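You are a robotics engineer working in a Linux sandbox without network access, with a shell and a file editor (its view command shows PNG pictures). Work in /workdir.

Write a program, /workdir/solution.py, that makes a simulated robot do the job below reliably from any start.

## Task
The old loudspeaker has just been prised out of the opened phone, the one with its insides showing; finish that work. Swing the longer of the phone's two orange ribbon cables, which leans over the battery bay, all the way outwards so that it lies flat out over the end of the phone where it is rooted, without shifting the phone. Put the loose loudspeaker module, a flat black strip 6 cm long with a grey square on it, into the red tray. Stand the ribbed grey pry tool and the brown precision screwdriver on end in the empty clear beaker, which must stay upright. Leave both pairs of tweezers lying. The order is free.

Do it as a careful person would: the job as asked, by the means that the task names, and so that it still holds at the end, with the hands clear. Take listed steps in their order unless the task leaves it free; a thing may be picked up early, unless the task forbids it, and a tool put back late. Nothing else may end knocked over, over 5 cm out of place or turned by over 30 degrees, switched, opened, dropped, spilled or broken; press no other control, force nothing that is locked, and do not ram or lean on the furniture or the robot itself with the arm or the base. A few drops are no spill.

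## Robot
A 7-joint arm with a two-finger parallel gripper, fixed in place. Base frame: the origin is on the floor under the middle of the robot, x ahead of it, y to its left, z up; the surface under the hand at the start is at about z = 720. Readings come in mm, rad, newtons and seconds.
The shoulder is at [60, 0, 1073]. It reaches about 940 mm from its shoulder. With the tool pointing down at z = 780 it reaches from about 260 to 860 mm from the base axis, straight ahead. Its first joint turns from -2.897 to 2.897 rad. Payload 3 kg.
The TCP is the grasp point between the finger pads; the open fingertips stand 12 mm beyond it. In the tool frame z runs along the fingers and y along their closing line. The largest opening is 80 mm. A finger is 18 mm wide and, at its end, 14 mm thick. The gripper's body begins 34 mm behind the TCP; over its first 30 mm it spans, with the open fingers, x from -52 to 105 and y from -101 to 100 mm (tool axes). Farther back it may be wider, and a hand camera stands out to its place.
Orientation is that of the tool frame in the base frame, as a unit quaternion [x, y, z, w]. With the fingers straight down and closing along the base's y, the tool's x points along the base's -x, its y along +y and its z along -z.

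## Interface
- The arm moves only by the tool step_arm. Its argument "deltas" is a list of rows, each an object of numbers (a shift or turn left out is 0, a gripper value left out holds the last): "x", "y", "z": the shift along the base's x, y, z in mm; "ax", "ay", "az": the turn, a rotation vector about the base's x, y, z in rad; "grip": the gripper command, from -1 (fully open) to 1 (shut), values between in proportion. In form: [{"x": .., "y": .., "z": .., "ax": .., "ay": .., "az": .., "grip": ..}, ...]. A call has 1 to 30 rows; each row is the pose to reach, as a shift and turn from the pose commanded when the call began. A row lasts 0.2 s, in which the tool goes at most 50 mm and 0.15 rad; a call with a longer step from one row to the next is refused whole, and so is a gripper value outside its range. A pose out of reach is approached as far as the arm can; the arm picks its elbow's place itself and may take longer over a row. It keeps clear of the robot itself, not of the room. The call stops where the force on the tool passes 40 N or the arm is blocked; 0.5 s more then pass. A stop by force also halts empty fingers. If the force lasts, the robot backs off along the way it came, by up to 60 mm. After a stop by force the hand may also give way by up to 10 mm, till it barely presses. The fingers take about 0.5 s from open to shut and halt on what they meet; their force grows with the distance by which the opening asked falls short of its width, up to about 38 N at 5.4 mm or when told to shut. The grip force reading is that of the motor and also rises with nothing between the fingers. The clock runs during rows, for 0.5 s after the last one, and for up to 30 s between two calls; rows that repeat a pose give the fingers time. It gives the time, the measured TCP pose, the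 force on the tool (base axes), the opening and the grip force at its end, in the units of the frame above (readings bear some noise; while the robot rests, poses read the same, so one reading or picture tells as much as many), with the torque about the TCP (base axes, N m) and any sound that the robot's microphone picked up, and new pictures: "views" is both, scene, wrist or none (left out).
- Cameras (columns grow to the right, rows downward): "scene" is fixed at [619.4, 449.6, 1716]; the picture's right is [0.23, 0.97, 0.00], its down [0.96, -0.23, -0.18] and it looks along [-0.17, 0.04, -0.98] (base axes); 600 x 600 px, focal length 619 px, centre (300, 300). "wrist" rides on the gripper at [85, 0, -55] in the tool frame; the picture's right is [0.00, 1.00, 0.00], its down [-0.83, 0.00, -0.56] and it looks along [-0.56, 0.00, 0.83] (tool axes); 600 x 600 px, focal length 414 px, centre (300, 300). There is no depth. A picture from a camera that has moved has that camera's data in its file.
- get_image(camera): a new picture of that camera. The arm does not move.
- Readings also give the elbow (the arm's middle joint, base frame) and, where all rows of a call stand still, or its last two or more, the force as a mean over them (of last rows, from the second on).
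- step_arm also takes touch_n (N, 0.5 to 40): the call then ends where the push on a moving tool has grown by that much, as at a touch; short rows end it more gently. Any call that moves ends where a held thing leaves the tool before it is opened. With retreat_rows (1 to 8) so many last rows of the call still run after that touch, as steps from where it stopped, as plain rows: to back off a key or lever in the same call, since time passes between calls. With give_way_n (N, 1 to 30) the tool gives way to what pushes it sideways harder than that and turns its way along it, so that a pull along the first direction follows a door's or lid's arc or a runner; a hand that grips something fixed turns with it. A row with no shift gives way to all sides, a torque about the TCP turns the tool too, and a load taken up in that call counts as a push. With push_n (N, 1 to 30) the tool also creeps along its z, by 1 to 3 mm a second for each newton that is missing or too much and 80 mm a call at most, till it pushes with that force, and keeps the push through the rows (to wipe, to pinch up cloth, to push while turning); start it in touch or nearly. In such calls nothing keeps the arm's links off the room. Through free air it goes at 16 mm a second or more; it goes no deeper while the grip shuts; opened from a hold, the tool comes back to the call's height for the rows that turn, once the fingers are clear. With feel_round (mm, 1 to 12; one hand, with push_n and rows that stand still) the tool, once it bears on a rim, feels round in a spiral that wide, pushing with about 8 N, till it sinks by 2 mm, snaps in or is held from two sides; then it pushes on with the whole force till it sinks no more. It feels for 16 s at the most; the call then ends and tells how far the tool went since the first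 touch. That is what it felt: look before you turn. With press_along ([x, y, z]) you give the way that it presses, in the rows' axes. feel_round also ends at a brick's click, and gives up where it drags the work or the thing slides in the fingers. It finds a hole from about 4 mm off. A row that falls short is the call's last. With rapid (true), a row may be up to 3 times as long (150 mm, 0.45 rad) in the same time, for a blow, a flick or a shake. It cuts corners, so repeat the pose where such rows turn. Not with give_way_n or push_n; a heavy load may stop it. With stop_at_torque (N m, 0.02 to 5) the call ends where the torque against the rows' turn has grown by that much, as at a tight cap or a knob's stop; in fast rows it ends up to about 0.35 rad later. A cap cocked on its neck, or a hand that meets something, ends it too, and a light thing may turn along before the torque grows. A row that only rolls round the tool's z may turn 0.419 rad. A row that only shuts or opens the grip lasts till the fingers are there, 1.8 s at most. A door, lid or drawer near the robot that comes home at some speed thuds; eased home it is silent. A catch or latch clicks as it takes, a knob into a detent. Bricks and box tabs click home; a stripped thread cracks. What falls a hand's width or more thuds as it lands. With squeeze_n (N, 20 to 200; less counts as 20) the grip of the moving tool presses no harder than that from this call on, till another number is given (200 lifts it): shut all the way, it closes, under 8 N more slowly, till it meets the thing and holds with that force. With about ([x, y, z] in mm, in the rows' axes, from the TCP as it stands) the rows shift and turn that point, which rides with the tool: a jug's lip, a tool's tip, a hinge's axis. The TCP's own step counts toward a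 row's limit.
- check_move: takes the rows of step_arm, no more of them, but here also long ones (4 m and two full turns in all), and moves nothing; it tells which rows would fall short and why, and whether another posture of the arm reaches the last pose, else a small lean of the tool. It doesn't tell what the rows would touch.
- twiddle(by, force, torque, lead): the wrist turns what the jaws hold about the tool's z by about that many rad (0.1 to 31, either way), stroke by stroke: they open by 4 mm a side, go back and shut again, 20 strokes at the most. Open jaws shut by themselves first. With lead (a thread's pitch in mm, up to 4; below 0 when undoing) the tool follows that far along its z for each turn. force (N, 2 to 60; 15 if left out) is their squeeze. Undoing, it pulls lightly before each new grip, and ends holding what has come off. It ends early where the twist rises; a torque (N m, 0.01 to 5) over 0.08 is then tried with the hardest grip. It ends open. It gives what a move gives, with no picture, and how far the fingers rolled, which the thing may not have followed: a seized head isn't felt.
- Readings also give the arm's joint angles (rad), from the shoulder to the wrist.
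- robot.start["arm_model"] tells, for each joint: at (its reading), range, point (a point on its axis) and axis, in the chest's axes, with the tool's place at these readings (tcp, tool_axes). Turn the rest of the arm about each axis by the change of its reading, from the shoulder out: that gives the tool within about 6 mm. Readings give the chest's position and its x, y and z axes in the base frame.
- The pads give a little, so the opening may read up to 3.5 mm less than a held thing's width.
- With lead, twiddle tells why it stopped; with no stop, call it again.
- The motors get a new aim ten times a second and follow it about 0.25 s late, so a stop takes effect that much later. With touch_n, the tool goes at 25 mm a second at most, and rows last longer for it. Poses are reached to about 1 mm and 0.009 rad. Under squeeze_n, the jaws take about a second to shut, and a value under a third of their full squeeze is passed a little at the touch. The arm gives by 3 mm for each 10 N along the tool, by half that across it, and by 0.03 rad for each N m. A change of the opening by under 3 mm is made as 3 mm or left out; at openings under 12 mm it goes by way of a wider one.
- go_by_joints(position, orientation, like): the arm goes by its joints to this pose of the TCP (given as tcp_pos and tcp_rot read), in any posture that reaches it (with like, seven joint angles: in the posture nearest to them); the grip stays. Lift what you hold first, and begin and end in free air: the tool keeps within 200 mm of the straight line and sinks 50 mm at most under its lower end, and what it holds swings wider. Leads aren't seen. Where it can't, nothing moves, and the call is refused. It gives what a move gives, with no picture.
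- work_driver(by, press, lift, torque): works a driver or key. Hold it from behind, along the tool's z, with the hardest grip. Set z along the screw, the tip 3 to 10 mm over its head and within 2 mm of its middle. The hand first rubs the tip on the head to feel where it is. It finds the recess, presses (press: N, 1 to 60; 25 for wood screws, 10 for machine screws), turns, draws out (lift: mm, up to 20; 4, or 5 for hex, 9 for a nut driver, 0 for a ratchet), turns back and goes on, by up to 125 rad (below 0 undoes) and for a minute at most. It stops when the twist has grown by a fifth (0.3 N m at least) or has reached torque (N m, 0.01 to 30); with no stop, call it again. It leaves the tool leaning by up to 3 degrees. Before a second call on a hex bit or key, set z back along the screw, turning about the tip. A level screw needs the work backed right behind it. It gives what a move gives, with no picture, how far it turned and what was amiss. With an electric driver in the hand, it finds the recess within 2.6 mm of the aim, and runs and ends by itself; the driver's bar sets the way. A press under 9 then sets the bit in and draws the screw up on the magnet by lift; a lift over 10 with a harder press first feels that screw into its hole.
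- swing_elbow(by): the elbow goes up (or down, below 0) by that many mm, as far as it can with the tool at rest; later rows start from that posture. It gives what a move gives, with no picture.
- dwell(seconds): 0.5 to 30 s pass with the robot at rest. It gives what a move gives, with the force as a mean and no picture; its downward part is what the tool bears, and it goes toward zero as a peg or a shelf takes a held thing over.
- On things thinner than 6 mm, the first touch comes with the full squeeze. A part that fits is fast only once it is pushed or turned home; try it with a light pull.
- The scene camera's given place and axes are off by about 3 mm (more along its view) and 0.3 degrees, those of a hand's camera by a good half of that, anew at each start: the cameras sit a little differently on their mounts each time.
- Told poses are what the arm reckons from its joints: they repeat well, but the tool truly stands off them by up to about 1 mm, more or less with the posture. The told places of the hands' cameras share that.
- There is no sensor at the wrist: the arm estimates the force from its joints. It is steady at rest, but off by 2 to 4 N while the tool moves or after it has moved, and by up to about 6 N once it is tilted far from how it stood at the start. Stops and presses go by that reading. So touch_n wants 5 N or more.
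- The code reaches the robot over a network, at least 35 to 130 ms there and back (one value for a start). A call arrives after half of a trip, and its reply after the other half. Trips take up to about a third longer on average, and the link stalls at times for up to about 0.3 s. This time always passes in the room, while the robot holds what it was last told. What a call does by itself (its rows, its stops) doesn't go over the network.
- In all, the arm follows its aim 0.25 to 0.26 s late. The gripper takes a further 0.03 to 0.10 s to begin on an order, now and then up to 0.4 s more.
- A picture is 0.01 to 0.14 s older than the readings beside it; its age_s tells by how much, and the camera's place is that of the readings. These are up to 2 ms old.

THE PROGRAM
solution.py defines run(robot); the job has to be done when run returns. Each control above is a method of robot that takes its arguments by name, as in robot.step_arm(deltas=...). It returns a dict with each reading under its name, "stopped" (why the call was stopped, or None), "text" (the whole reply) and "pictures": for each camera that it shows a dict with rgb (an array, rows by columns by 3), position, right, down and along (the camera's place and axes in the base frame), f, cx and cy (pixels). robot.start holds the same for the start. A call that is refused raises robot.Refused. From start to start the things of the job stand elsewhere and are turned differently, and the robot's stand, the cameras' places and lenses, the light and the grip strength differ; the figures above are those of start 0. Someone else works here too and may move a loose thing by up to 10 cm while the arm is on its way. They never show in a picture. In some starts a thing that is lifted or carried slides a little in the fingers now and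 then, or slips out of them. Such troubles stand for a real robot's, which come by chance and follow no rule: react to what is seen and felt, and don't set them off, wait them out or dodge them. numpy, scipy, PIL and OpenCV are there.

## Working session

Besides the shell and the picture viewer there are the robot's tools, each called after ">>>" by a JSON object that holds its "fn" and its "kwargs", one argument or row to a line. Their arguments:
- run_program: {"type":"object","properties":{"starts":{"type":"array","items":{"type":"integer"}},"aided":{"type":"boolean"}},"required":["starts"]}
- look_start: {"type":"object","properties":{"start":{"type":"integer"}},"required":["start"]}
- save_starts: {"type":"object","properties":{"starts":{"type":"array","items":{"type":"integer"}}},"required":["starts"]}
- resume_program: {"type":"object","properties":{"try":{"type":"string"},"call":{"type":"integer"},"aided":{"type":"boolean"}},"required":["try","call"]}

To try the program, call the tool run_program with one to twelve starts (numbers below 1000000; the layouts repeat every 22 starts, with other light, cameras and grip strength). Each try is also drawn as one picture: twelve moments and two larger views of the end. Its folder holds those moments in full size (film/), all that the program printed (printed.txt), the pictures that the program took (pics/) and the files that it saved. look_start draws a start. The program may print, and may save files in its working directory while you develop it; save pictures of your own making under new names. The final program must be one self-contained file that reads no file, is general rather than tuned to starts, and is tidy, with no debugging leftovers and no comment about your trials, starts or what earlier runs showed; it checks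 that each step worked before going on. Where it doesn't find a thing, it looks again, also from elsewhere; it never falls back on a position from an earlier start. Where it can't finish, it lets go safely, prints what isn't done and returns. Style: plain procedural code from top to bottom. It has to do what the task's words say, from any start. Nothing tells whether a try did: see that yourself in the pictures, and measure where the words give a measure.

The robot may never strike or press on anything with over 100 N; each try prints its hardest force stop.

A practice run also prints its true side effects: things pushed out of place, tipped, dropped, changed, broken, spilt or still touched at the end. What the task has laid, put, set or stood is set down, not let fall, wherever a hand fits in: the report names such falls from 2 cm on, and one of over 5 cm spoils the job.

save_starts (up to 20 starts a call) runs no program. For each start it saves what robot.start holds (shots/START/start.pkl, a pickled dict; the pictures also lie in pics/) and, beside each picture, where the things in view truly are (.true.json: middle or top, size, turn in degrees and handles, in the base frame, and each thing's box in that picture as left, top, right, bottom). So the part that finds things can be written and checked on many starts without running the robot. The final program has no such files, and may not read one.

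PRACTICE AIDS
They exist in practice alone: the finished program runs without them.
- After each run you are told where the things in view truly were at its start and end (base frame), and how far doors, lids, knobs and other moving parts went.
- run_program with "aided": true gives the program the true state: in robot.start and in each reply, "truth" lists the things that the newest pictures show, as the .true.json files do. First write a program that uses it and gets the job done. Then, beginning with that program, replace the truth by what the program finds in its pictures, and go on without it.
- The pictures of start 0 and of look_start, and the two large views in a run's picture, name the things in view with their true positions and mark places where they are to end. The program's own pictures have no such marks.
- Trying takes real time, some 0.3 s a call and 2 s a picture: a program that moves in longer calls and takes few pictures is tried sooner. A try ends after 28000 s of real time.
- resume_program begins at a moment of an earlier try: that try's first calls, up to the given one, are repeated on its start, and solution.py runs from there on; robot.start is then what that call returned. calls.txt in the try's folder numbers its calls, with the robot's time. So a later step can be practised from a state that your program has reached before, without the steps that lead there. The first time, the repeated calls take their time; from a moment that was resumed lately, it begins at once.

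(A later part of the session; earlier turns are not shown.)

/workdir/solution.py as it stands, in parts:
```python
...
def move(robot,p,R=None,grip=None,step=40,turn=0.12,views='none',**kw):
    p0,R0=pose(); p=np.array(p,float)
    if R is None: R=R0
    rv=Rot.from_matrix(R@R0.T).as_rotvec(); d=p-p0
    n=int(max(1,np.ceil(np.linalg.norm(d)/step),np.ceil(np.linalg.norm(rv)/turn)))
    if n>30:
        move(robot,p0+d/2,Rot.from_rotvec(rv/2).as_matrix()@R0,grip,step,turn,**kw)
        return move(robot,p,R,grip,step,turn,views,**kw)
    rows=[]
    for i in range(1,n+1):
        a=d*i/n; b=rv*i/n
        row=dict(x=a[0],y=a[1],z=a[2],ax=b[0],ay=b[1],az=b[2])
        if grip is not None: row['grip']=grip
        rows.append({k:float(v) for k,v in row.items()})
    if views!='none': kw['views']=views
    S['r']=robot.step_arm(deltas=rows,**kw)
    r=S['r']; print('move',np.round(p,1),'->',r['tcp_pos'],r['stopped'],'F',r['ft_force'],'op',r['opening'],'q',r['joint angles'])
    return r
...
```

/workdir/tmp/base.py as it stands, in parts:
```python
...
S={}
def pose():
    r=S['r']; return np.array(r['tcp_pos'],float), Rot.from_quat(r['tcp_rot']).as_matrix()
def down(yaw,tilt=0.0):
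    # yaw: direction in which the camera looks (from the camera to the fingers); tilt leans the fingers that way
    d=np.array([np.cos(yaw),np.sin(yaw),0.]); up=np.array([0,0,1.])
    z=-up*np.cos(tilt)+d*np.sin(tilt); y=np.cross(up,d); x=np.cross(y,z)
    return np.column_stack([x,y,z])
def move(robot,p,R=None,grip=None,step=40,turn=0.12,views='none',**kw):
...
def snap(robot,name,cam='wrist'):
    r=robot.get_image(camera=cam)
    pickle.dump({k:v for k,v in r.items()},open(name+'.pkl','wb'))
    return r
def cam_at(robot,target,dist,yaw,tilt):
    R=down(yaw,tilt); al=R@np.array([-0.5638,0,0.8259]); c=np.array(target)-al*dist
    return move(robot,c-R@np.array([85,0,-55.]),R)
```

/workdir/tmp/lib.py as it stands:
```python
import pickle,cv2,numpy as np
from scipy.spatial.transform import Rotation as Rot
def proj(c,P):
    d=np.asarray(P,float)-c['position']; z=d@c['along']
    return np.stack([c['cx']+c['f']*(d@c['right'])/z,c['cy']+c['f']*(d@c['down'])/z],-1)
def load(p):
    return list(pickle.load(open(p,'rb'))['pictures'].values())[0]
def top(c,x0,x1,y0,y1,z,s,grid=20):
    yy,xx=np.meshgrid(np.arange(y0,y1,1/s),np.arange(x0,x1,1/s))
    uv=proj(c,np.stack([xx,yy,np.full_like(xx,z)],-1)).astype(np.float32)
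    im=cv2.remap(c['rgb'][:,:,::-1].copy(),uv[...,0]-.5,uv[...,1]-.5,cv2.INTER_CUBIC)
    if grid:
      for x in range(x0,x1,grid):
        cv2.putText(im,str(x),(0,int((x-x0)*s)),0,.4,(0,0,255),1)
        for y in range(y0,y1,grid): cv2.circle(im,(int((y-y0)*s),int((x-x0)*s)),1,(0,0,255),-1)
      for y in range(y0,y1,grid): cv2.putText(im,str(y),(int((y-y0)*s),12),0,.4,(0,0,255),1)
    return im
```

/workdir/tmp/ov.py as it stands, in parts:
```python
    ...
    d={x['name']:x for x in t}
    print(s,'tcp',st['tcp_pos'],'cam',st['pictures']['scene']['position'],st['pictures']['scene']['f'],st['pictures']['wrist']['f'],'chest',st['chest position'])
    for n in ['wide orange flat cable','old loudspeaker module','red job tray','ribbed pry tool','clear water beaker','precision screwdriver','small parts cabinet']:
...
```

View /workdir/tmp/a.png

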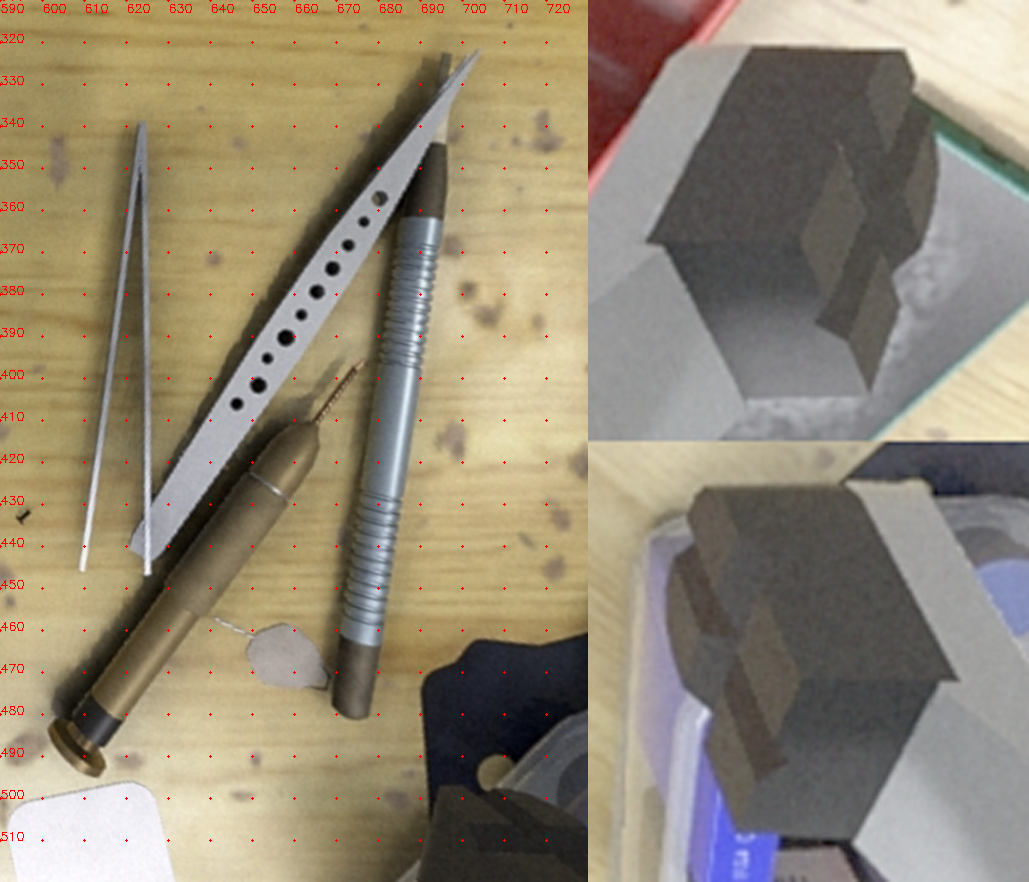

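```bash
cd /workdir; cat tmp/base.py > solution.py; cat >> solution.py <<'E'
def path(robot,poses,**kw):
    p0,R0=pose(); rows=[]
    for p,R in poses:
        a=np.array(p)-p0; b=Rot.from_matrix(R@R0.T).as_rotvec()
        rows.append({k:float(v) for k,v in zip(['x','y','z','ax','ay','az'],[*a,*b])})
    S['r']=r=robot.step_arm(deltas=rows,**kw); print(r['tcp_pos'],r['stopped'],r['ft_force'])
def show(r):
    for t in r.get('truth',[]):
        if 'wide' in t['name'] or 'opened' in t['name']: print('    ',t['name'],t['centre'],t.get('now'),t.get('yaw'),t.get('pivot'))
def run(robot):
    S['r']=robot.start
    H=np.array([421,333,727.]); u=np.array([0,-1,0.]); w=np.array([1,0,0.]); up=np.array([0,0,1.])
    def P(ang,r,tilt):
        a=np.radians(ang); R=down(np.pi/2,-np.radians(tilt))
        tip=H+u*r*np.cos(a)+up*r*np.sin(a)+w*r*(0.15+0.12*np.cos(a))
        return tip-12*R[:,2],R
    p,R=P(165,102,40)
    move(robot,[p[0],p[1],950],R,grip=1)
    move(robot,p+[0,0,60],R); show(snap(robot,'c0'))
    move(robot,p,R,step=15); show(snap(robot,'c1'))
    move(robot,*P(160,76,40),step=5); show(snap(robot,'c2'))
    k=3
    for a0,a1 in [(160,130),(130,100),(100,70),(70,40),(40,20),(20,10),(10,3)]:
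        path(robot,[P(a,np.interp(a,[30,90,160],[55,72,76]),np.interp(a,[90,150],[0,40])) for a in np.linspace(a0,a1,7)[1:]])
        show(snap(robot,'c%d'%k)); k+=1
    p,R=pose(); move(robot,p+[0,0,60]); show(snap(robot,'c%d'%k))
    S['r']=robot.dwell(seconds=5)
    move(robot,p+[0,0,150],grip=-1)
    cam_at(robot,H+[20,-40,0],200,0,0.2); show(snap(robot,'c11'))
E
```

```text
(no output)
```

>>> {"fn": "run_program", "kwargs": {
  "starts": [2],
  "aided": true
}}

```text
start 2: the program ran to its end; ended at 34 s after 27 calls; force stops 0; side effects: none; picture: runs/005_start2/film.png
truly, at the start (base frame, mm): wide orange flat cable middle [421.0, 350.0, 734.0], turned to 158.0 degrees (shut 0.0, open 180.0); old loudspeaker module middle [537.0, 400.0, 722.0], turned -90.0 degrees; red job tray middle [818.0, 195.0, 745.0], turned 175.0 degrees; ribbed pry tool middle [401.0, 585.0, 724.0], turned 171.0 degrees; clear water beaker middle [643.0, 481.0, 778.0], turned -167.0 degrees; precision screwdriver middle [438.0, 544.0, 726.0], turned -37.0 degrees; wide cable plug middle [424.0, 404.0, 764.0], turned to -11.0 degrees (shut -25.0, open 1.0); wide cable middle middle [423.0, 378.0, 747.0], turned to -7.1 degrees (shut -25.0, open 1.0); short brown flat cable middle [371.0, 356.0, 723.0], turned to -0.0 degrees (shut 0.0, open 100.0); opened phone middle [396.0, 383.0, 724.0], turned -92.0 degrees; fine tweezer leaf middle [385.0, 518.0, 724.0], turned to 8.2 degrees (shut 0.0, open 8.0); fine tweezers middle [393.0, 525.0, 724.0], turned 1.0 degrees; perforated tweezer leaf middle [391.0, 557.0, 726.0], turned to 1.7 degrees (shut 0.0, open 2.0); perforated tweezers middle [383.0, 562.0, 723.0], turned 147.0 degrees
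truly, at the end (base frame, mm): wide orange flat cable middle [426.0, 316.0, 729.0], turned to 5.6 degrees (shut 0.0, open 180.0); old loudspeaker module middle [537.0, 400.0, 722.0], turned -90.0 degrees; red job tray middle [818.0, 195.0, 745.0], turned 175.0 degrees; ribbed pry tool middle [401.0, 585.0, 724.0], turned 171.0 degrees; clear water beaker middle [643.0, 481.0, 778.0], turned -167.0 degrees; precision screwdriver middle [438.0, 544.0, 726.0], turned -37.0 degrees; wide cable middle middle [434.0, 286.0, 729.0], turned to -12.9 degrees (shut -25.0, open 1.0); wide cable plug middle [443.0, 257.0, 725.0], turned to 1.0 degrees (shut -25.0, open 1.0); short brown flat cable middle [371.0, 356.0, 723.0], turned to -0.0 degrees (shut 0.0, open 100.0); old phone battery lead middle [480.0, 285.0, 723.0], turned to -0.1 degrees (shut -10.0, open 170.0); old phone battery middle [458.0, 234.0, 722.0], turned -136.0 degrees; opened phone middle [396.0, 383.0, 724.0], turned -92.0 degrees; front camera module middle [480.0, 356.0, 722.0], turned -57.0 degrees; old phone battery pull tab middle [486.0, 206.0, 722.0], turned to -9.0 degrees (shut -9.0, open 180.0); tiny black screw middle [450.0, 439.0, 721.0], turned -157.0 degrees; small steel bracket middle [492.0, 420.0, 720.0], turned -90.0 degrees
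truly, parts that move: wide orange flat cable turns from 0 (shut) to 180 (open) degrees: 158 at the start, 5.6 to 158 on the way, 5.6 at the end; wide cable plug turns from -25 (shut) to 1 (open) degrees: -11 at the start, -25 to 1 on the way, 1 at the end; wide cable middle turns from -25 (shut) to 1 (open) degrees: -7.1 at the start, -25 to -7.1 on the way, -12.9 at the end; short brown flat cable turns from 0 (shut) to 100 (open) degrees: -0 at the start, -0 to -0 on the way, -0 at the end; fine tweezer leaf turns from 0 (shut) to 8 (open) degrees: 8.2 at the start, 8.2 to 8.2 on the way, 8.2 at the end; perforated tweezer leaf turns from 0 (shut) to 2 (open) degrees: 1.7 at the start, 1.7 to 1.7 on the way, 1.7 at the end; swivel cap turns from 0 (shut) to 360 (open) degrees: 0 at the start, 0 to 0 on the way, 0 at the end; old phone battery lead turns from -10 (shut) to 170 (open) degrees: -0.1 at the start, -0.1 to -0.1 on the way, -0.1 at the end
90.0] -21.4 None [433.0, 309.0, 782.0]
     wide cable middle [430.0, 317.0, 772.0] -25.0 None [427.0, 325.0, 761.0]
     opened phone [396.0, 383.0, 724.0] None -92.0 None
[435.0, 289.3, 776.3] None [0.2, 0.4, 0.3]
     wide orange flat cable [425.0, 321.0, 740.0] 46.3 None [421.0, 333.0, 727.0]
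     wide cable middle [433.0, 297.0, 757.0] -25.0 None [429.0, 310.0, 753.0]
     wide cable plug [440.0, 269.0, 761.0] -24.9 None [436.0, 285.0, 762.0]
     opened phone [396.0, 383.0, 724.0] None -92.0 None
[435.3, 280.9, 757.9] None [0.1, -0.3, 0.0]
     wide orange flat cable [425.0, 318.0, 735.0] 27.0 None [421.0, 333.0, 727.0]
     wide cable middle [434.0, 290.0, 743.0] -25.0 None [430.0, 303.0, 743.0]
     wide cable plug [441.0, 261.0, 737.0] -25.0 None [437.0, 277.0, 744.0]
     opened phone [396.0, 383.0, 724.0] None -92.0 None
[435.6, 278.9, 748.5] None [-0.8, -0.1, 0.1]
     wide orange flat cable [426.0, 317.0, 732.0] 16.3 None [421.0, 333.0, 727.0]
     wide cable middle [434.0, 287.0, 735.0] -24.5 None [431.0, 300.0, 737.0]
     wide cable plug [442.0, 259.0, 728.0] -10.9 None [438.0, 274.0, 733.0]
     opened phone [396.0, 383.0, 724.0] None -92.0 None
[435.6, 277.8, 742.1] None [0.7, -1.4, 0.1]
     wide orange flat cable [426.0, 316.0, 729.0] 5.6 None [421.0, 333.0, 727.0]
     wide cable middle [434.0, 286.0, 729.0] -12.9 None [431.0, 299.0, 730.0]
     wide cable plug [443.0, 257.0, 725.0] 1.0 None [438.0, 273.0, 727.0]
     opened phone [396.0, 383.0, 724.0] None -92.0 None
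move [435.6 277.8 802.1] -> [435.3, 277.4, 802.2] None F [-0.8, -0.3, -0.3] op 0.0 q [0.581, 0.321, 0.047, 2.499, -0.052, 0.318, -0.901]
     wide orange flat cable [426.0, 316.0, 729.0] 5.6 None [421.0, 333.0, 727.0]
     wide cable middle [434.0, 286.0, 729.0] -12.9 None [431.0, 299.0, 730.0]
     wide cable plug [443.0, 257.0, 725.0] 1.0 None [438.0, 273.0, 727.0]
     opened phone [396.0, 383.0, 724.0] None -92.0 None
move [435.6 277.8 892.1] -> [435.6, 278.5, 892.1] None F [0.9, 0.3, 0.0] op 79.5 q [0.555, 0.077, 0.082, 2.508, -0.009, 0.559, -0.934]
move [391.9 293.  829.5] -> [392.1, 293.1, 830.1] None F [0.9, -0.3, -0.4] op 79.5 q [1.045, 0.199, -0.344, 2.655, -0.44, 0.159, 1.148]
     wide orange flat cable [426.0, 316.0, 729.0] 5.6 None [421.0, 333.0, 727.0]
     wide cable middle [434.0, 286.0, 729.0] -12.9 None [431.0, 299.0, 730.0]
     wide cable plug [443.0, 257.0, 725.0] 1.0 None [438.0, 273.0, 727.0]
     opened phone [396.0, 383.0, 724.0] None -92.0 None
```

```bash
cd /workdir; d=$(ls -d runs/* | tail -1); cut -c1-150 $d/printed.txt; python3 - $d <<'E'
import sys; sys.path.insert(0,'tmp')
from lib import *
ims=[cv2.resize(load(f'{sys.argv[1]}/c{i}.pkl')['rgb'][:,:,::-1],(400,400),interpolation=cv2.INTER_AREA) for i in [0,1,2,4,6,8,9,10,11]]
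cv2.imwrite('tmp/a.png',np.vstack([np.hstack(ims[i:i+3]) for i in (0,3,6)]))
E
```

```text
move [424.5 439.2 950. ] -> [424.9, 439.0, 950.3] None F [1.5, 2.1, -1.7] op 0.0 q [1.096, 0.565, -0.113, 1.578, -0.302, 1.604, -0.501]
move [424.5 439.2 822.6] -> [423.9, 439.5, 822.9] None F [-1.4, 1.8, -2.4] op 0.0 q [1.07, 0.761, -0.087, 1.597, -0.309, 1.401, -0.436]
     wide orange flat cable [421.0, 350.0, 734.0] 158.0 None [421.0, 333.0, 727.0]
     wide cable plug [424.0, 404.0, 764.0] -11.0 None [423.0, 390.0, 753.0]
     wide cable middle [423.0, 378.0, 747.0] -7.1 None [422.0, 367.0, 740.0]
     opened phone [396.0, 383.0, 724.0] None -92.0 None
move [424.5 439.2 762.6] -> [424.6, 439.5, 762.1] None F [0.1, 1.5, -1.4] op 0.0 q [1.058, 0.881, -0.079, 1.555, -0.312, 1.325, -0.412]
     wide orange flat cable [421.0, 350.0, 734.0] 158.0 None [421.0, 333.0, 727.0]
     wide cable plug [424.0, 404.0, 764.0] -11.0 None [423.0, 390.0, 753.0]
     wide cable middle [423.0, 378.0, 747.0] -7.1 None [422.0, 367.0, 740.0]
     opened phone [396.0, 383.0, 724.0] None -92.0 None
move [423.8 412.1 762.2] -> [423.9, 412.1, 762.8] None F [0.1, 2.1, -1.2] op 0.0 q [1.044, 0.812, -0.087, 1.688, -0.332, 1.248, -0.401]
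     wide orange flat cable [421.0, 350.0, 734.0] 158.0 None [421.0, 333.0, 727.0]
     wide cable plug [424.0, 401.0, 767.0] -11.0 None [423.0, 389.0, 755.0]
     wide cable middle [423.0, 378.0, 748.0] -12.5 None [422.0, 367.0, 740.0]
     opened phone [396.0, 383.0, 724.0] None -92.0 None
[426.2, 385.5, 794.4] None [0.0, 1.5, -0.1]
     wide orange flat cable [422.0, 346.0, 739.0] 135.6 None [421.0, 333.0, 727.0]
     wide cable plug [427.0, 372.0, 794.0] -11.7 None [426.0, 369.0, 777.0]
     wide cable middle [424.0, 364.0, 764.0] -24.9 None [423.0, 359.0, 752.0]
     opened phone [396.0, 383.0, 724.0] None -92.0 None
[430.7, 347.3, 810.7] None [0.6, 0.7, 0.1]
     wide orange flat cable [423.0, 338.0, 744.0] 106.0 None [421.0, 333.0, 727.0]
     wide cable plug [432.0, 334.0, 804.0] -12.2 None [429.0, 340.0, 788.0]
     wide cable middle [427.0, 342.0, 774.0] -25.0 None [425.0, 344.0, 761.0]
     opened phone [396.0, 383.0, 724.0] None -92.0 None
[434.0, 309.9, 800.5] None [0.1, 0.8, -1.0]
     wide orange flat cable [424.0, 329.0, 744.0] 75.6 None [421.0, 333.0, 727.0]
     wide cable plug [437.0, 294.0, 790.0] -21.4 None [433.0, 309.0, 782.0]
     wide cable middle [430.0, 317.0, 772.0] -25.0 None [427.0, 325.0, 761.0]
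     opened phone [396.0, 383.0, 724.0] None -92.0 None
[435.0, 289.3, 776.3] None [0.2, 0.4, 0.3]
     wide orange flat cable [425.0, 321.0, 740.0] 46.3 None [421.0, 333.0, 727.0]
     wide cable middle [433.0, 297.0, 757.0] -25.0 None [429.0, 310.0, 753.0]
     wide cable plug [440.0, 269.0, 761.0] -24.9 None [436.0, 285.0, 762.0]
     opened phone [396.0, 383.0, 724.0] None -92.0 None
[435.3, 280.9, 757.9] None [0.1, -0.3, 0.0]
     wide orange flat cable [425.0, 318.0, 735.0] 27.0 None [421.0, 333.0, 727.0]
     wide cable middle [434.0, 290.0, 743.0] -25.0 None [430.0, 303.0, 743.0]
     wide cable plug [441.0, 261.0, 737.0] -25.0 None [437.0, 277.0, 744.0]
     opened phone [396.0, 383.0, 724.0] None -92.0 None
[435.6, 278.9, 748.5] None [-0.8, -0.1, 0.1]
     wide orange flat cable [426.0, 317.0, 732.0] 16.3 None [421.0, 333.0, 727.0]
     wide cable middle [434.0, 287.0, 735.0] -24.5 None [431.0, 300.0, 737.0]
     wide cable plug [442.0, 259.0, 728.0] -10.9 None [438.0, 274.0, 733.0]
     opened phone [396.0, 383.0, 724.0] None -92.0 None
[435.6, 277.8, 742.1] None [0.7, -1.4, 0.1]
     wide orange flat cable [426.0, 316.0, 729.0] 5.6 None [421.0, 333.0, 727.0]
     wide cable middle [434.0, 286.0, 729.0] -12.9 None [431.0, 299.0, 730.0]
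     wide cable plug [443.0, 257.0, 725.0] 1.0 None [438.0, 273.0, 727.0]
     opened phone [396.0, 383.0, 724.0] None -92.0 None
move [435.6 277.8 802.1] -> [435.3, 277.4, 802.2] None F [-0.8, -0.3, -0.3] op 0.0 q [0.581, 0.321, 0.047, 2.499, -0.052, 0.318, -0.901]
     wide orange flat cable [426.0, 316.0, 729.0] 5.6 None [421.0, 333.0, 727.0]
     wide cable middle [434.0, 286.0, 729.0] -12.9 None [431.0, 299.0, 730.0]
     wide cable plug [443.0, 257.0, 725.0] 1.0 None [438.0, 273.0, 727.0]
     opened phone [396.0, 383.0, 724.0] None -92.0 None
move [435.6 277.8 892.1] -> [435.6, 278.5, 892.1] None F [0.9, 0.3, 0.0] op 79.5 q [0.555, 0.077, 0.082, 2.508, -0.009, 0.559, -0.934]
move [391.9 293.  829.5] -> [392.1, 293.1, 830.1] None F [0.9, -0.3, -0.4] op 79.5 q [1.045, 0.199, -0.344, 2.655, -0.44, 0.159, 1.148]
     wide orange flat cable [426.0, 316.0, 729.0] 5.6 None [421.0, 333.0, 727.0]
     wide cable middle [434.0, 286.0, 729.0] -12.9 None [431.0, 299.0, 730.0]
     wide cable plug [443.0, 257.0, 725.0] 1.0 None [438.0, 273.0, 727.0]
     opened phone [396.0, 383.0, 724.0] None -92.0 None
```

View /workdir/tmp/a.png

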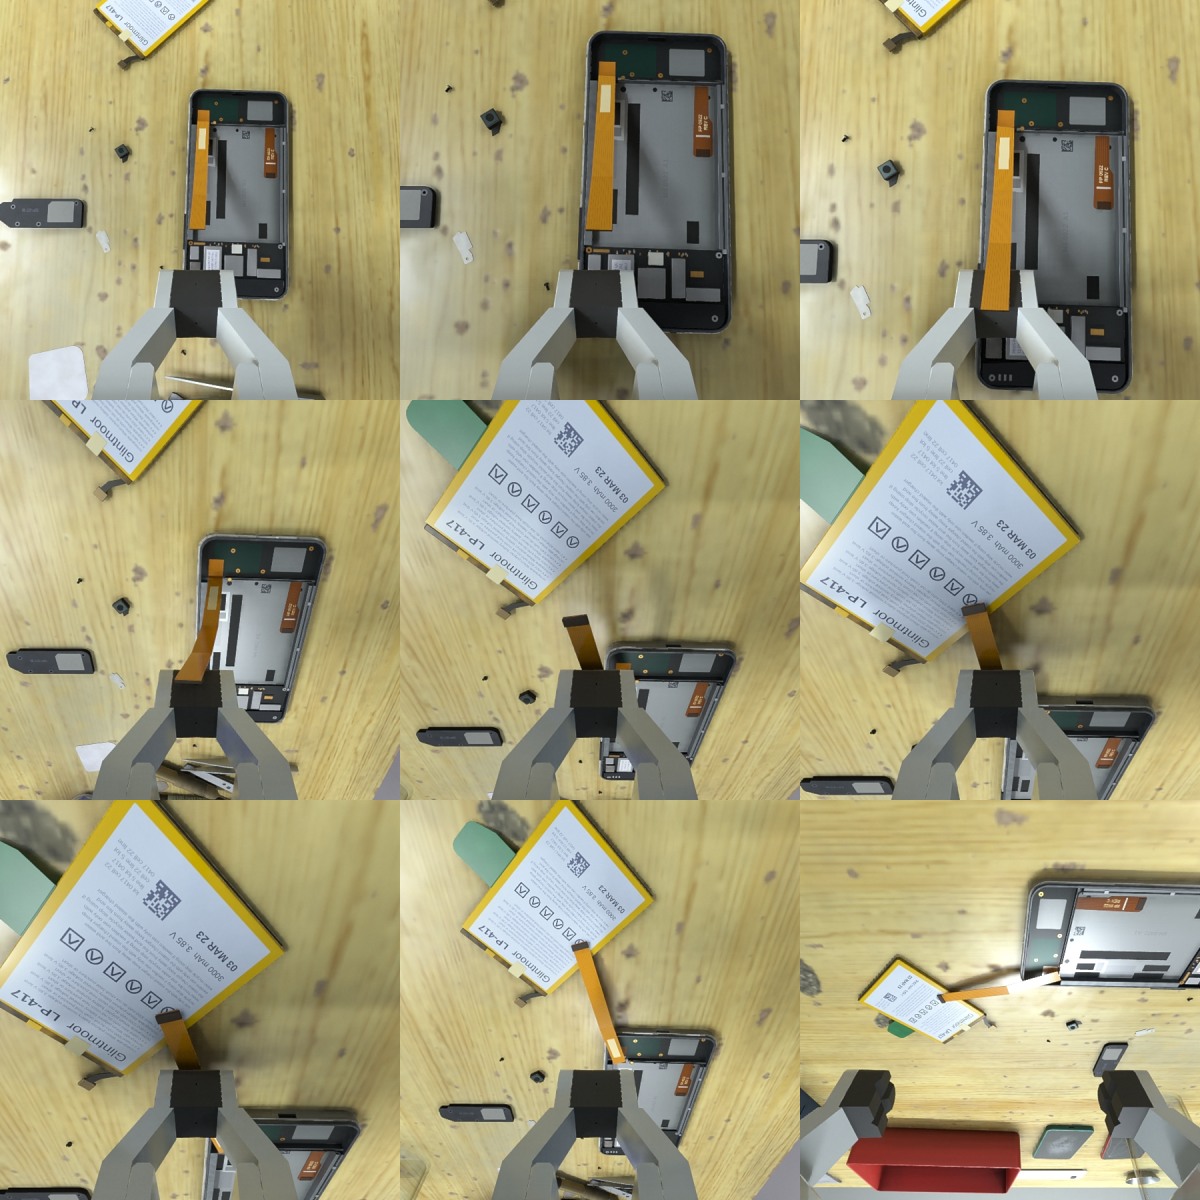

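```bash
cd /workdir; mkdir -p dev
cat > dev/a_head.py <<'E'
"""Finishes the phone job: ribbon cable out flat, loudspeaker into the tray, two tools into the beaker.

Lengths are in mm and angles in rad, in the robot's base frame unless a comment says otherwise.
"""
from itertools import product
from types import SimpleNamespace

import cv2
import numpy as np
from scipy import ndimage
from scipy.optimize import minimize
from scipy.spatial.transform import Rotation

UP = np.array([0.0, 0.0, 1.0])
TABLE = 720.0
CEILING = TABLE + 175.0              # everything on the bench near the work stays under this
CAMERA_AT = np.array([85.0, 0.0, -55.0])          # hand camera, tool frame
CAMERA_ALONG = np.array([-0.564, 0.0, 0.826])

E
cat > dev/b_arm.py <<'E'

# ---------------------------------------------------------------- geometry and the arm

def turn(vector):
    return Rotation.from_rotvec(vector).as_matrix()


def turn_between(start, end):
    return Rotation.from_matrix(end @ np.swapaxes(start, -1, -2)).as_rotvec()


def level(angle):
    return np.array([np.cos(angle), np.sin(angle), 0.0])


def bearing(vector):
    return np.arctan2(vector[1], vector[0])


def hand_axes(heading, lean=0.0, roll=0.0):
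    """Tool axes with the camera looking towards heading; lean swings the fingers that way, roll to the left."""
    ahead = level(heading)
    left = np.cross(UP, ahead)
    return turn(ahead * roll) @ turn(-left * lean) @ np.column_stack([-ahead, left, -UP])


def forward(job, joints):
    """For rows of joint angles: the TCP, the tool axes, and each joint's point and axis."""
    model = job.model
    rotation = np.tile(np.eye(3), (len(joints), 1, 1))
    shift = np.tile(job.chest, (len(joints), 1))
    points, axes = [], []
    for j in range(7):
        points.append(rotation @ model["point"][j] + shift)
        axes.append(rotation @ model["axis"][j])
        step = turn(axes[j] * (joints[:, j:j + 1] - model["at"][j]))
        rotation = step @ rotation
        shift = np.einsum("nij,nj->ni", step, shift - points[j]) + points[j]
    return (rotation @ model["tcp"] + shift, rotation @ model["tool_axes"].T,
            np.stack(points, 1), np.stack(axes, 1))


def postures(job, places, frames):
    """Elbow-up joint angles for rows of poses, and which poses they reach with room to spare."""
    low, high = job.model["range"][:, 0] + 0.12, job.model["range"][:, 1] - 0.12
    low[3] = 0.62
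    wrists = places - 207 * frames[:, :, 2] - job.shoulder
    swing = np.arctan2(wrists[:, 1], wrists[:, 0])
    roll = swing - np.arctan2(-frames[:, 0, 1], frames[:, 1, 1])
    middle = (low[6] + high[6]) / 2
    joints = np.tile([0.0, 0.7, 0.0, 1.5, 0.0, 1.0, 0.0], (len(places), 1))
    joints[:, 0], joints[:, 6] = swing, (roll - middle + np.pi) % (2 * np.pi) - np.pi + middle
    freedom = np.tile([1.0, 1.0, 0.2, 1.0, 1.0, 1.0, 1.0], (len(places), 1))
    weight = freedom
    for _ in range(40):
        tcp, tool, points, axes = forward(job, joints)
        error = np.hstack([(places - tcp) / 300, turn_between(tool, frames)])
        jacobian = np.concatenate([np.cross(axes, tcp[:, None] - points) / 300, axes], 2) * weight[:, :, None]
        normal = np.swapaxes(jacobian, 1, 2) @ jacobian + 0.002 * np.eye(6)
        step = weight * (jacobian @ np.linalg.solve(normal, error[:, :, None]))[:, :, 0]
        wanted = joints + step / np.maximum(1, np.abs(step).max(1, keepdims=True) / 0.3)
        joints = np.clip(wanted, low, high)
        weight = np.where(joints == wanted, freedom, 0.05)
    return joints, np.abs(error).max(1) < 0.003


def note(job, reply):
    job.reply = reply
    job.place = np.array(reply["tcp_pos"], float)
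    job.frame = Rotation.from_quat(reply["tcp_rot"]).as_matrix()
    job.joints = np.array(reply["joint angles"], float)
    job.opening = reply["opening"]


def follow(job, poses, opening=None, **options):
    """Runs the tool through closely spaced poses; False if it was stopped on the way."""
    for first in range(0, len(poses), 30):
        rows = []
        for place, frame in poses[first:first + 30]:
            values = [*(place - job.place), *turn_between(job.frame, frame)]
            rows.append(dict(zip(("x", "y", "z", "ax", "ay", "az"), map(float, values))))
            if opening is not None:
                rows[-1]["grip"] = float(1 - opening / 40)
        note(job, job.robot.step_arm(deltas=rows, **options))
        if job.reply["stopped"]:
            return False
    return True


def line(start, end, pace):
    """Poses from start (left out) to end, at most pace apart."""
    shift, twist = end[0] - start[0], turn_between(start[1], end[1])
    count = int(max(1, np.ceil(np.linalg.norm(shift) / pace), np.ceil(np.linalg.norm(twist) / 0.11)))
    return [(start[0] + shift * k / count, turn(twist * k / count) @ start[1]) for k in range(1, count + 1)]


def is_at(job, place, frame):
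    return np.linalg.norm(job.place - place) < 3 and np.linalg.norm(turn_between(job.frame, frame)) < 0.04


def move(job, place, frame=None, pace=30.0, **options):
    """Goes straight to a pose; True if it got there."""
    frame = job.frame if frame is None else frame
    return follow(job, line((job.place, job.frame), (place, frame), pace), **options) and is_at(job, place, frame)


def raised(job, place, frame):
    """The place, lifted so that the hand and what it holds pass over everything."""
    lowest = place[2] + (np.vstack([hand_shape(job.opening)[:, :3], job.load]) @ frame[2]).min()
    return place + UP * max(0.0, CEILING - lowest)


def travel(job, place, frame, opening=None):
    """Goes up, over the bench and down to a pose; True if it got there."""
    start = raised(job, job.place, job.frame)
    if start[2] > job.place[2] + 2:
        move(job, start)
    above = raised(job, place, frame)
    goal = postures(job, above[None], frame[None])[0][0]
    count = int(np.abs(goal - job.joints).max() / 0.2) + 2
    places, frames = forward(job, np.linspace(job.joints, goal, count))[:2]
    stations = [(job.place, job.frame)] + [(raised(job, p, f), f) for p, f in zip(places[1:-1], frames[1:-1])]
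    stations.append((above, frame))
    follow(job, [pose for a, b in zip(stations, stations[1:]) for pose in line(a, b, 38.0)], opening)
    if not is_at(job, above, frame) or np.abs(job.joints - goal).max() > 0.7:
        print("DBG repost", np.round(job.joints, 2), np.round(goal, 2), np.round(job.place - above, 1), job.reply["stopped"])
        try:
            move(job, job.place + 40 * UP)
            note(job, job.robot.go_by_joints(position=(above + 40 * UP).tolist(), like=goal.tolist(),
                                             orientation=Rotation.from_matrix(frame).as_quat().tolist()))
        except job.robot.Refused:
            return False
    return is_at(job, place, frame) or move(job, place, frame)


def block(x, y, z, spacing):
    """Points on the faces of a box, as rows of x, y, z and a radius of 0."""
    ticks = [np.linspace(a, b, int(np.ceil(abs(b - a) / spacing)) + 1) for a, b in (x, y, z)]
    grid = np.stack(np.meshgrid(*ticks, [0.0], indexing="ij"), -1)[:, :, :, 0]
    inside = np.zeros(grid.shape[:3], bool)
    inside[1:-1, 1:-1, 1:-1] = True
    return grid[~inside]


HAND_BODY = np.vstack([
    block((-23, 23), (-103, 103), (-52, -34), 6), block((-31, 31), (-103, 103), (-110, -66), 15),
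    block((-53, -32), (-17, 17), (-84, -47), 7), block((74, 104), (-14, 14), (-84, -55), 8),
    block((30, 74), (-6, 6), (-98, -76), 12), block((-70, 45), (-85, 50), (-160, -114), 25)])
FINGER = np.vstack([block((-9, 9), (0, 14), (-8, 12), 4.7), block((-10, 10), (8, 20), (-17, -12), 5),
                    block((-10.5, 10.5), (12, 26), (-33, -22), 5.5)])


def hand_shape(opening):
    finger = FINGER + [0, opening / 2, 0, 0]
    return np.vstack([finger, finger * [1, -1, 1, 1], HAND_BODY])


def begin(robot):
    model = {key: np.array(value, float) for key, value in robot.start["arm_model"].items()}
    chest = np.array(robot.start["chest position"], float)
    job = SimpleNamespace(robot=robot, model=model, chest=chest, shoulder=chest + model["point"][1],
                          load=np.zeros((0, 3)))
    note(job, robot.start)
    return job


def look_from(job, target, height, least_turn=0.0):
    """A hand pose from which the camera sees the target well from above."""
    outward = bearing(target - job.shoulder)
    places, frames, costs = [], [], []
    for heading, lean, slant, spread in product(np.arange(-1.8, 3.3, 0.3), (-0.3, 0, 0.3), (0.1, 0.3, 0.5, 0.7), (0, 0.3)):
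        frame = turn(np.cross(level(outward), UP) * spread) @ hand_axes(outward + heading, lean)
        sight = level(outward + heading) * np.tan(slant) - UP
        aside = np.arccos(sight @ frame @ CAMERA_ALONG / np.linalg.norm(sight))
        below = sight @ frame @ np.cross(CAMERA_ALONG, [0, 1, 0])
        if aside < 0.36 and below < 0.05:
            places.append(raised(job, target - sight * height - frame @ CAMERA_AT, frame))
            frames.append(frame)
            costs.append(slant + aside + 0.3 * spread)
    places, frames = np.array(places), np.array(frames)
    joints, reached = postures(job, places, frames)
    costs = np.array(costs) + 0.12 * np.abs(joints - job.joints).max(1) + 9 * ~reached
    costs += 3 * (np.linalg.norm(turn_between(job.frame[None], frames), axis=1) < least_turn)
    return places[costs.argmin()], frames[costs.argmin()]

E
cat > dev/z_collect.py <<'E'
import pickle
def run(robot):
    job=begin(robot)
    T={t['name']:t for t in robot.start['truth']}
    c=T['wide orange flat cable']; sp=T['old loudspeaker module']
    rot=turn(UP*np.radians(sp['yaw']+90))
    ph=np.array(c['pivot'])+rot@[-25,50,-3]
    tg=[('phone',ph),('speaker',sp['centre']),('driver',T['precision screwdriver']['centre']),('pry',T['ribbed pry tool']['centre']),('beaker',T['clear water beaker']['centre']),('beaker2',T['clear water beaker']['centre']),('tray',T['red job tray']['centre'])]
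    out=[]
    for n,p in tg:
        p=np.array(p,float)
        place,frame=look_from(job,p,360 if n=='tray' else 250,1.2 if n=='beaker2' else 0)
        ok=travel(job,place,frame)
        r=robot.get_image(camera='wrist')
        print(n,ok,np.round(place),np.round(job.place-place,1),job.joints,job.reply['clock'])
        out.append(dict(name=n,pic=r['pictures']['wrist'],truth=r['truth'],place=job.place,frame=job.frame,opening=job.opening))
    pickle.dump(out,open('looks.pkl','wb'))
E
cat dev/a_head.py dev/b_arm.py dev/z_collect.py > solution.py
python3 - <<'E'
import pickle,time,numpy as np
from types import SimpleNamespace
import solution as S
for s in [0,2,14,20]:
    st=pickle.load(open(f'shots/{s}/start.pkl','rb'))
    job=S.begin(SimpleNamespace(start=st))
    p,f,_,_=S.forward(job,job.joints[None]); print(p-job.place,S.turn_between(f[0],job.frame))
t=time.time()
for tg in [[400,480,724],[925,64,778],[451,735,724]]:
    p,f=S.look_from(job,np.array(tg,float),250); print(p.round(),f.round(2)[:,2],S.postures(job,p[None],f[None]),time.time()-t)
print(len(S.hand_shape(20)))
E
```

```text
[[0.19306351 0.15648432 0.69250563]] [0.00069747 0.00212459 0.00025289]
[[ 0.01240328  0.15309687 -0.48831471]] [4.41579176e-05 4.11168421e-04 9.30899773e-04]
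[[ 0.50366607 -0.2536704  -0.05239688]] [-3.91563181e-04  5.10398045e-05 -6.05005603e-04]
[[ 0.39103359 -0.25836736  0.11521992]] [0.00074229 0.00134402 0.00050093]
[426. 450. 909.] [-0.2   0.22 -0.96] (array([[0.81580248, 0.31215836, 0.01692947, 2.11327391, 0.44580659,
        0.73409227, 1.34100077]]), array([ True])) 0.3094799518585205
[894.  89. 950.] [ 0.23 -0.18 -0.96] (array([[ 0.15248868,  1.07767144, -0.00979313,  0.750485  , -0.23245636,
         1.11567808, -2.24344932]]), array([ True])) 0.5131072998046875
[411. 733. 909.] [ 0.3   0.01 -0.96] (array([[ 1.18358241,  1.0237828 , -0.01238804,  0.93210181, -0.29757434,
         1.07568989, -1.87652934]]), array([ True])) 0.8062422275543213
1818
/workdir/solution.py:193: RuntimeWarning: invalid value encountered in arccos
  aside = np.arccos(sight @ frame @ CAMERA_ALONG / np.linalg.norm(sight))
```

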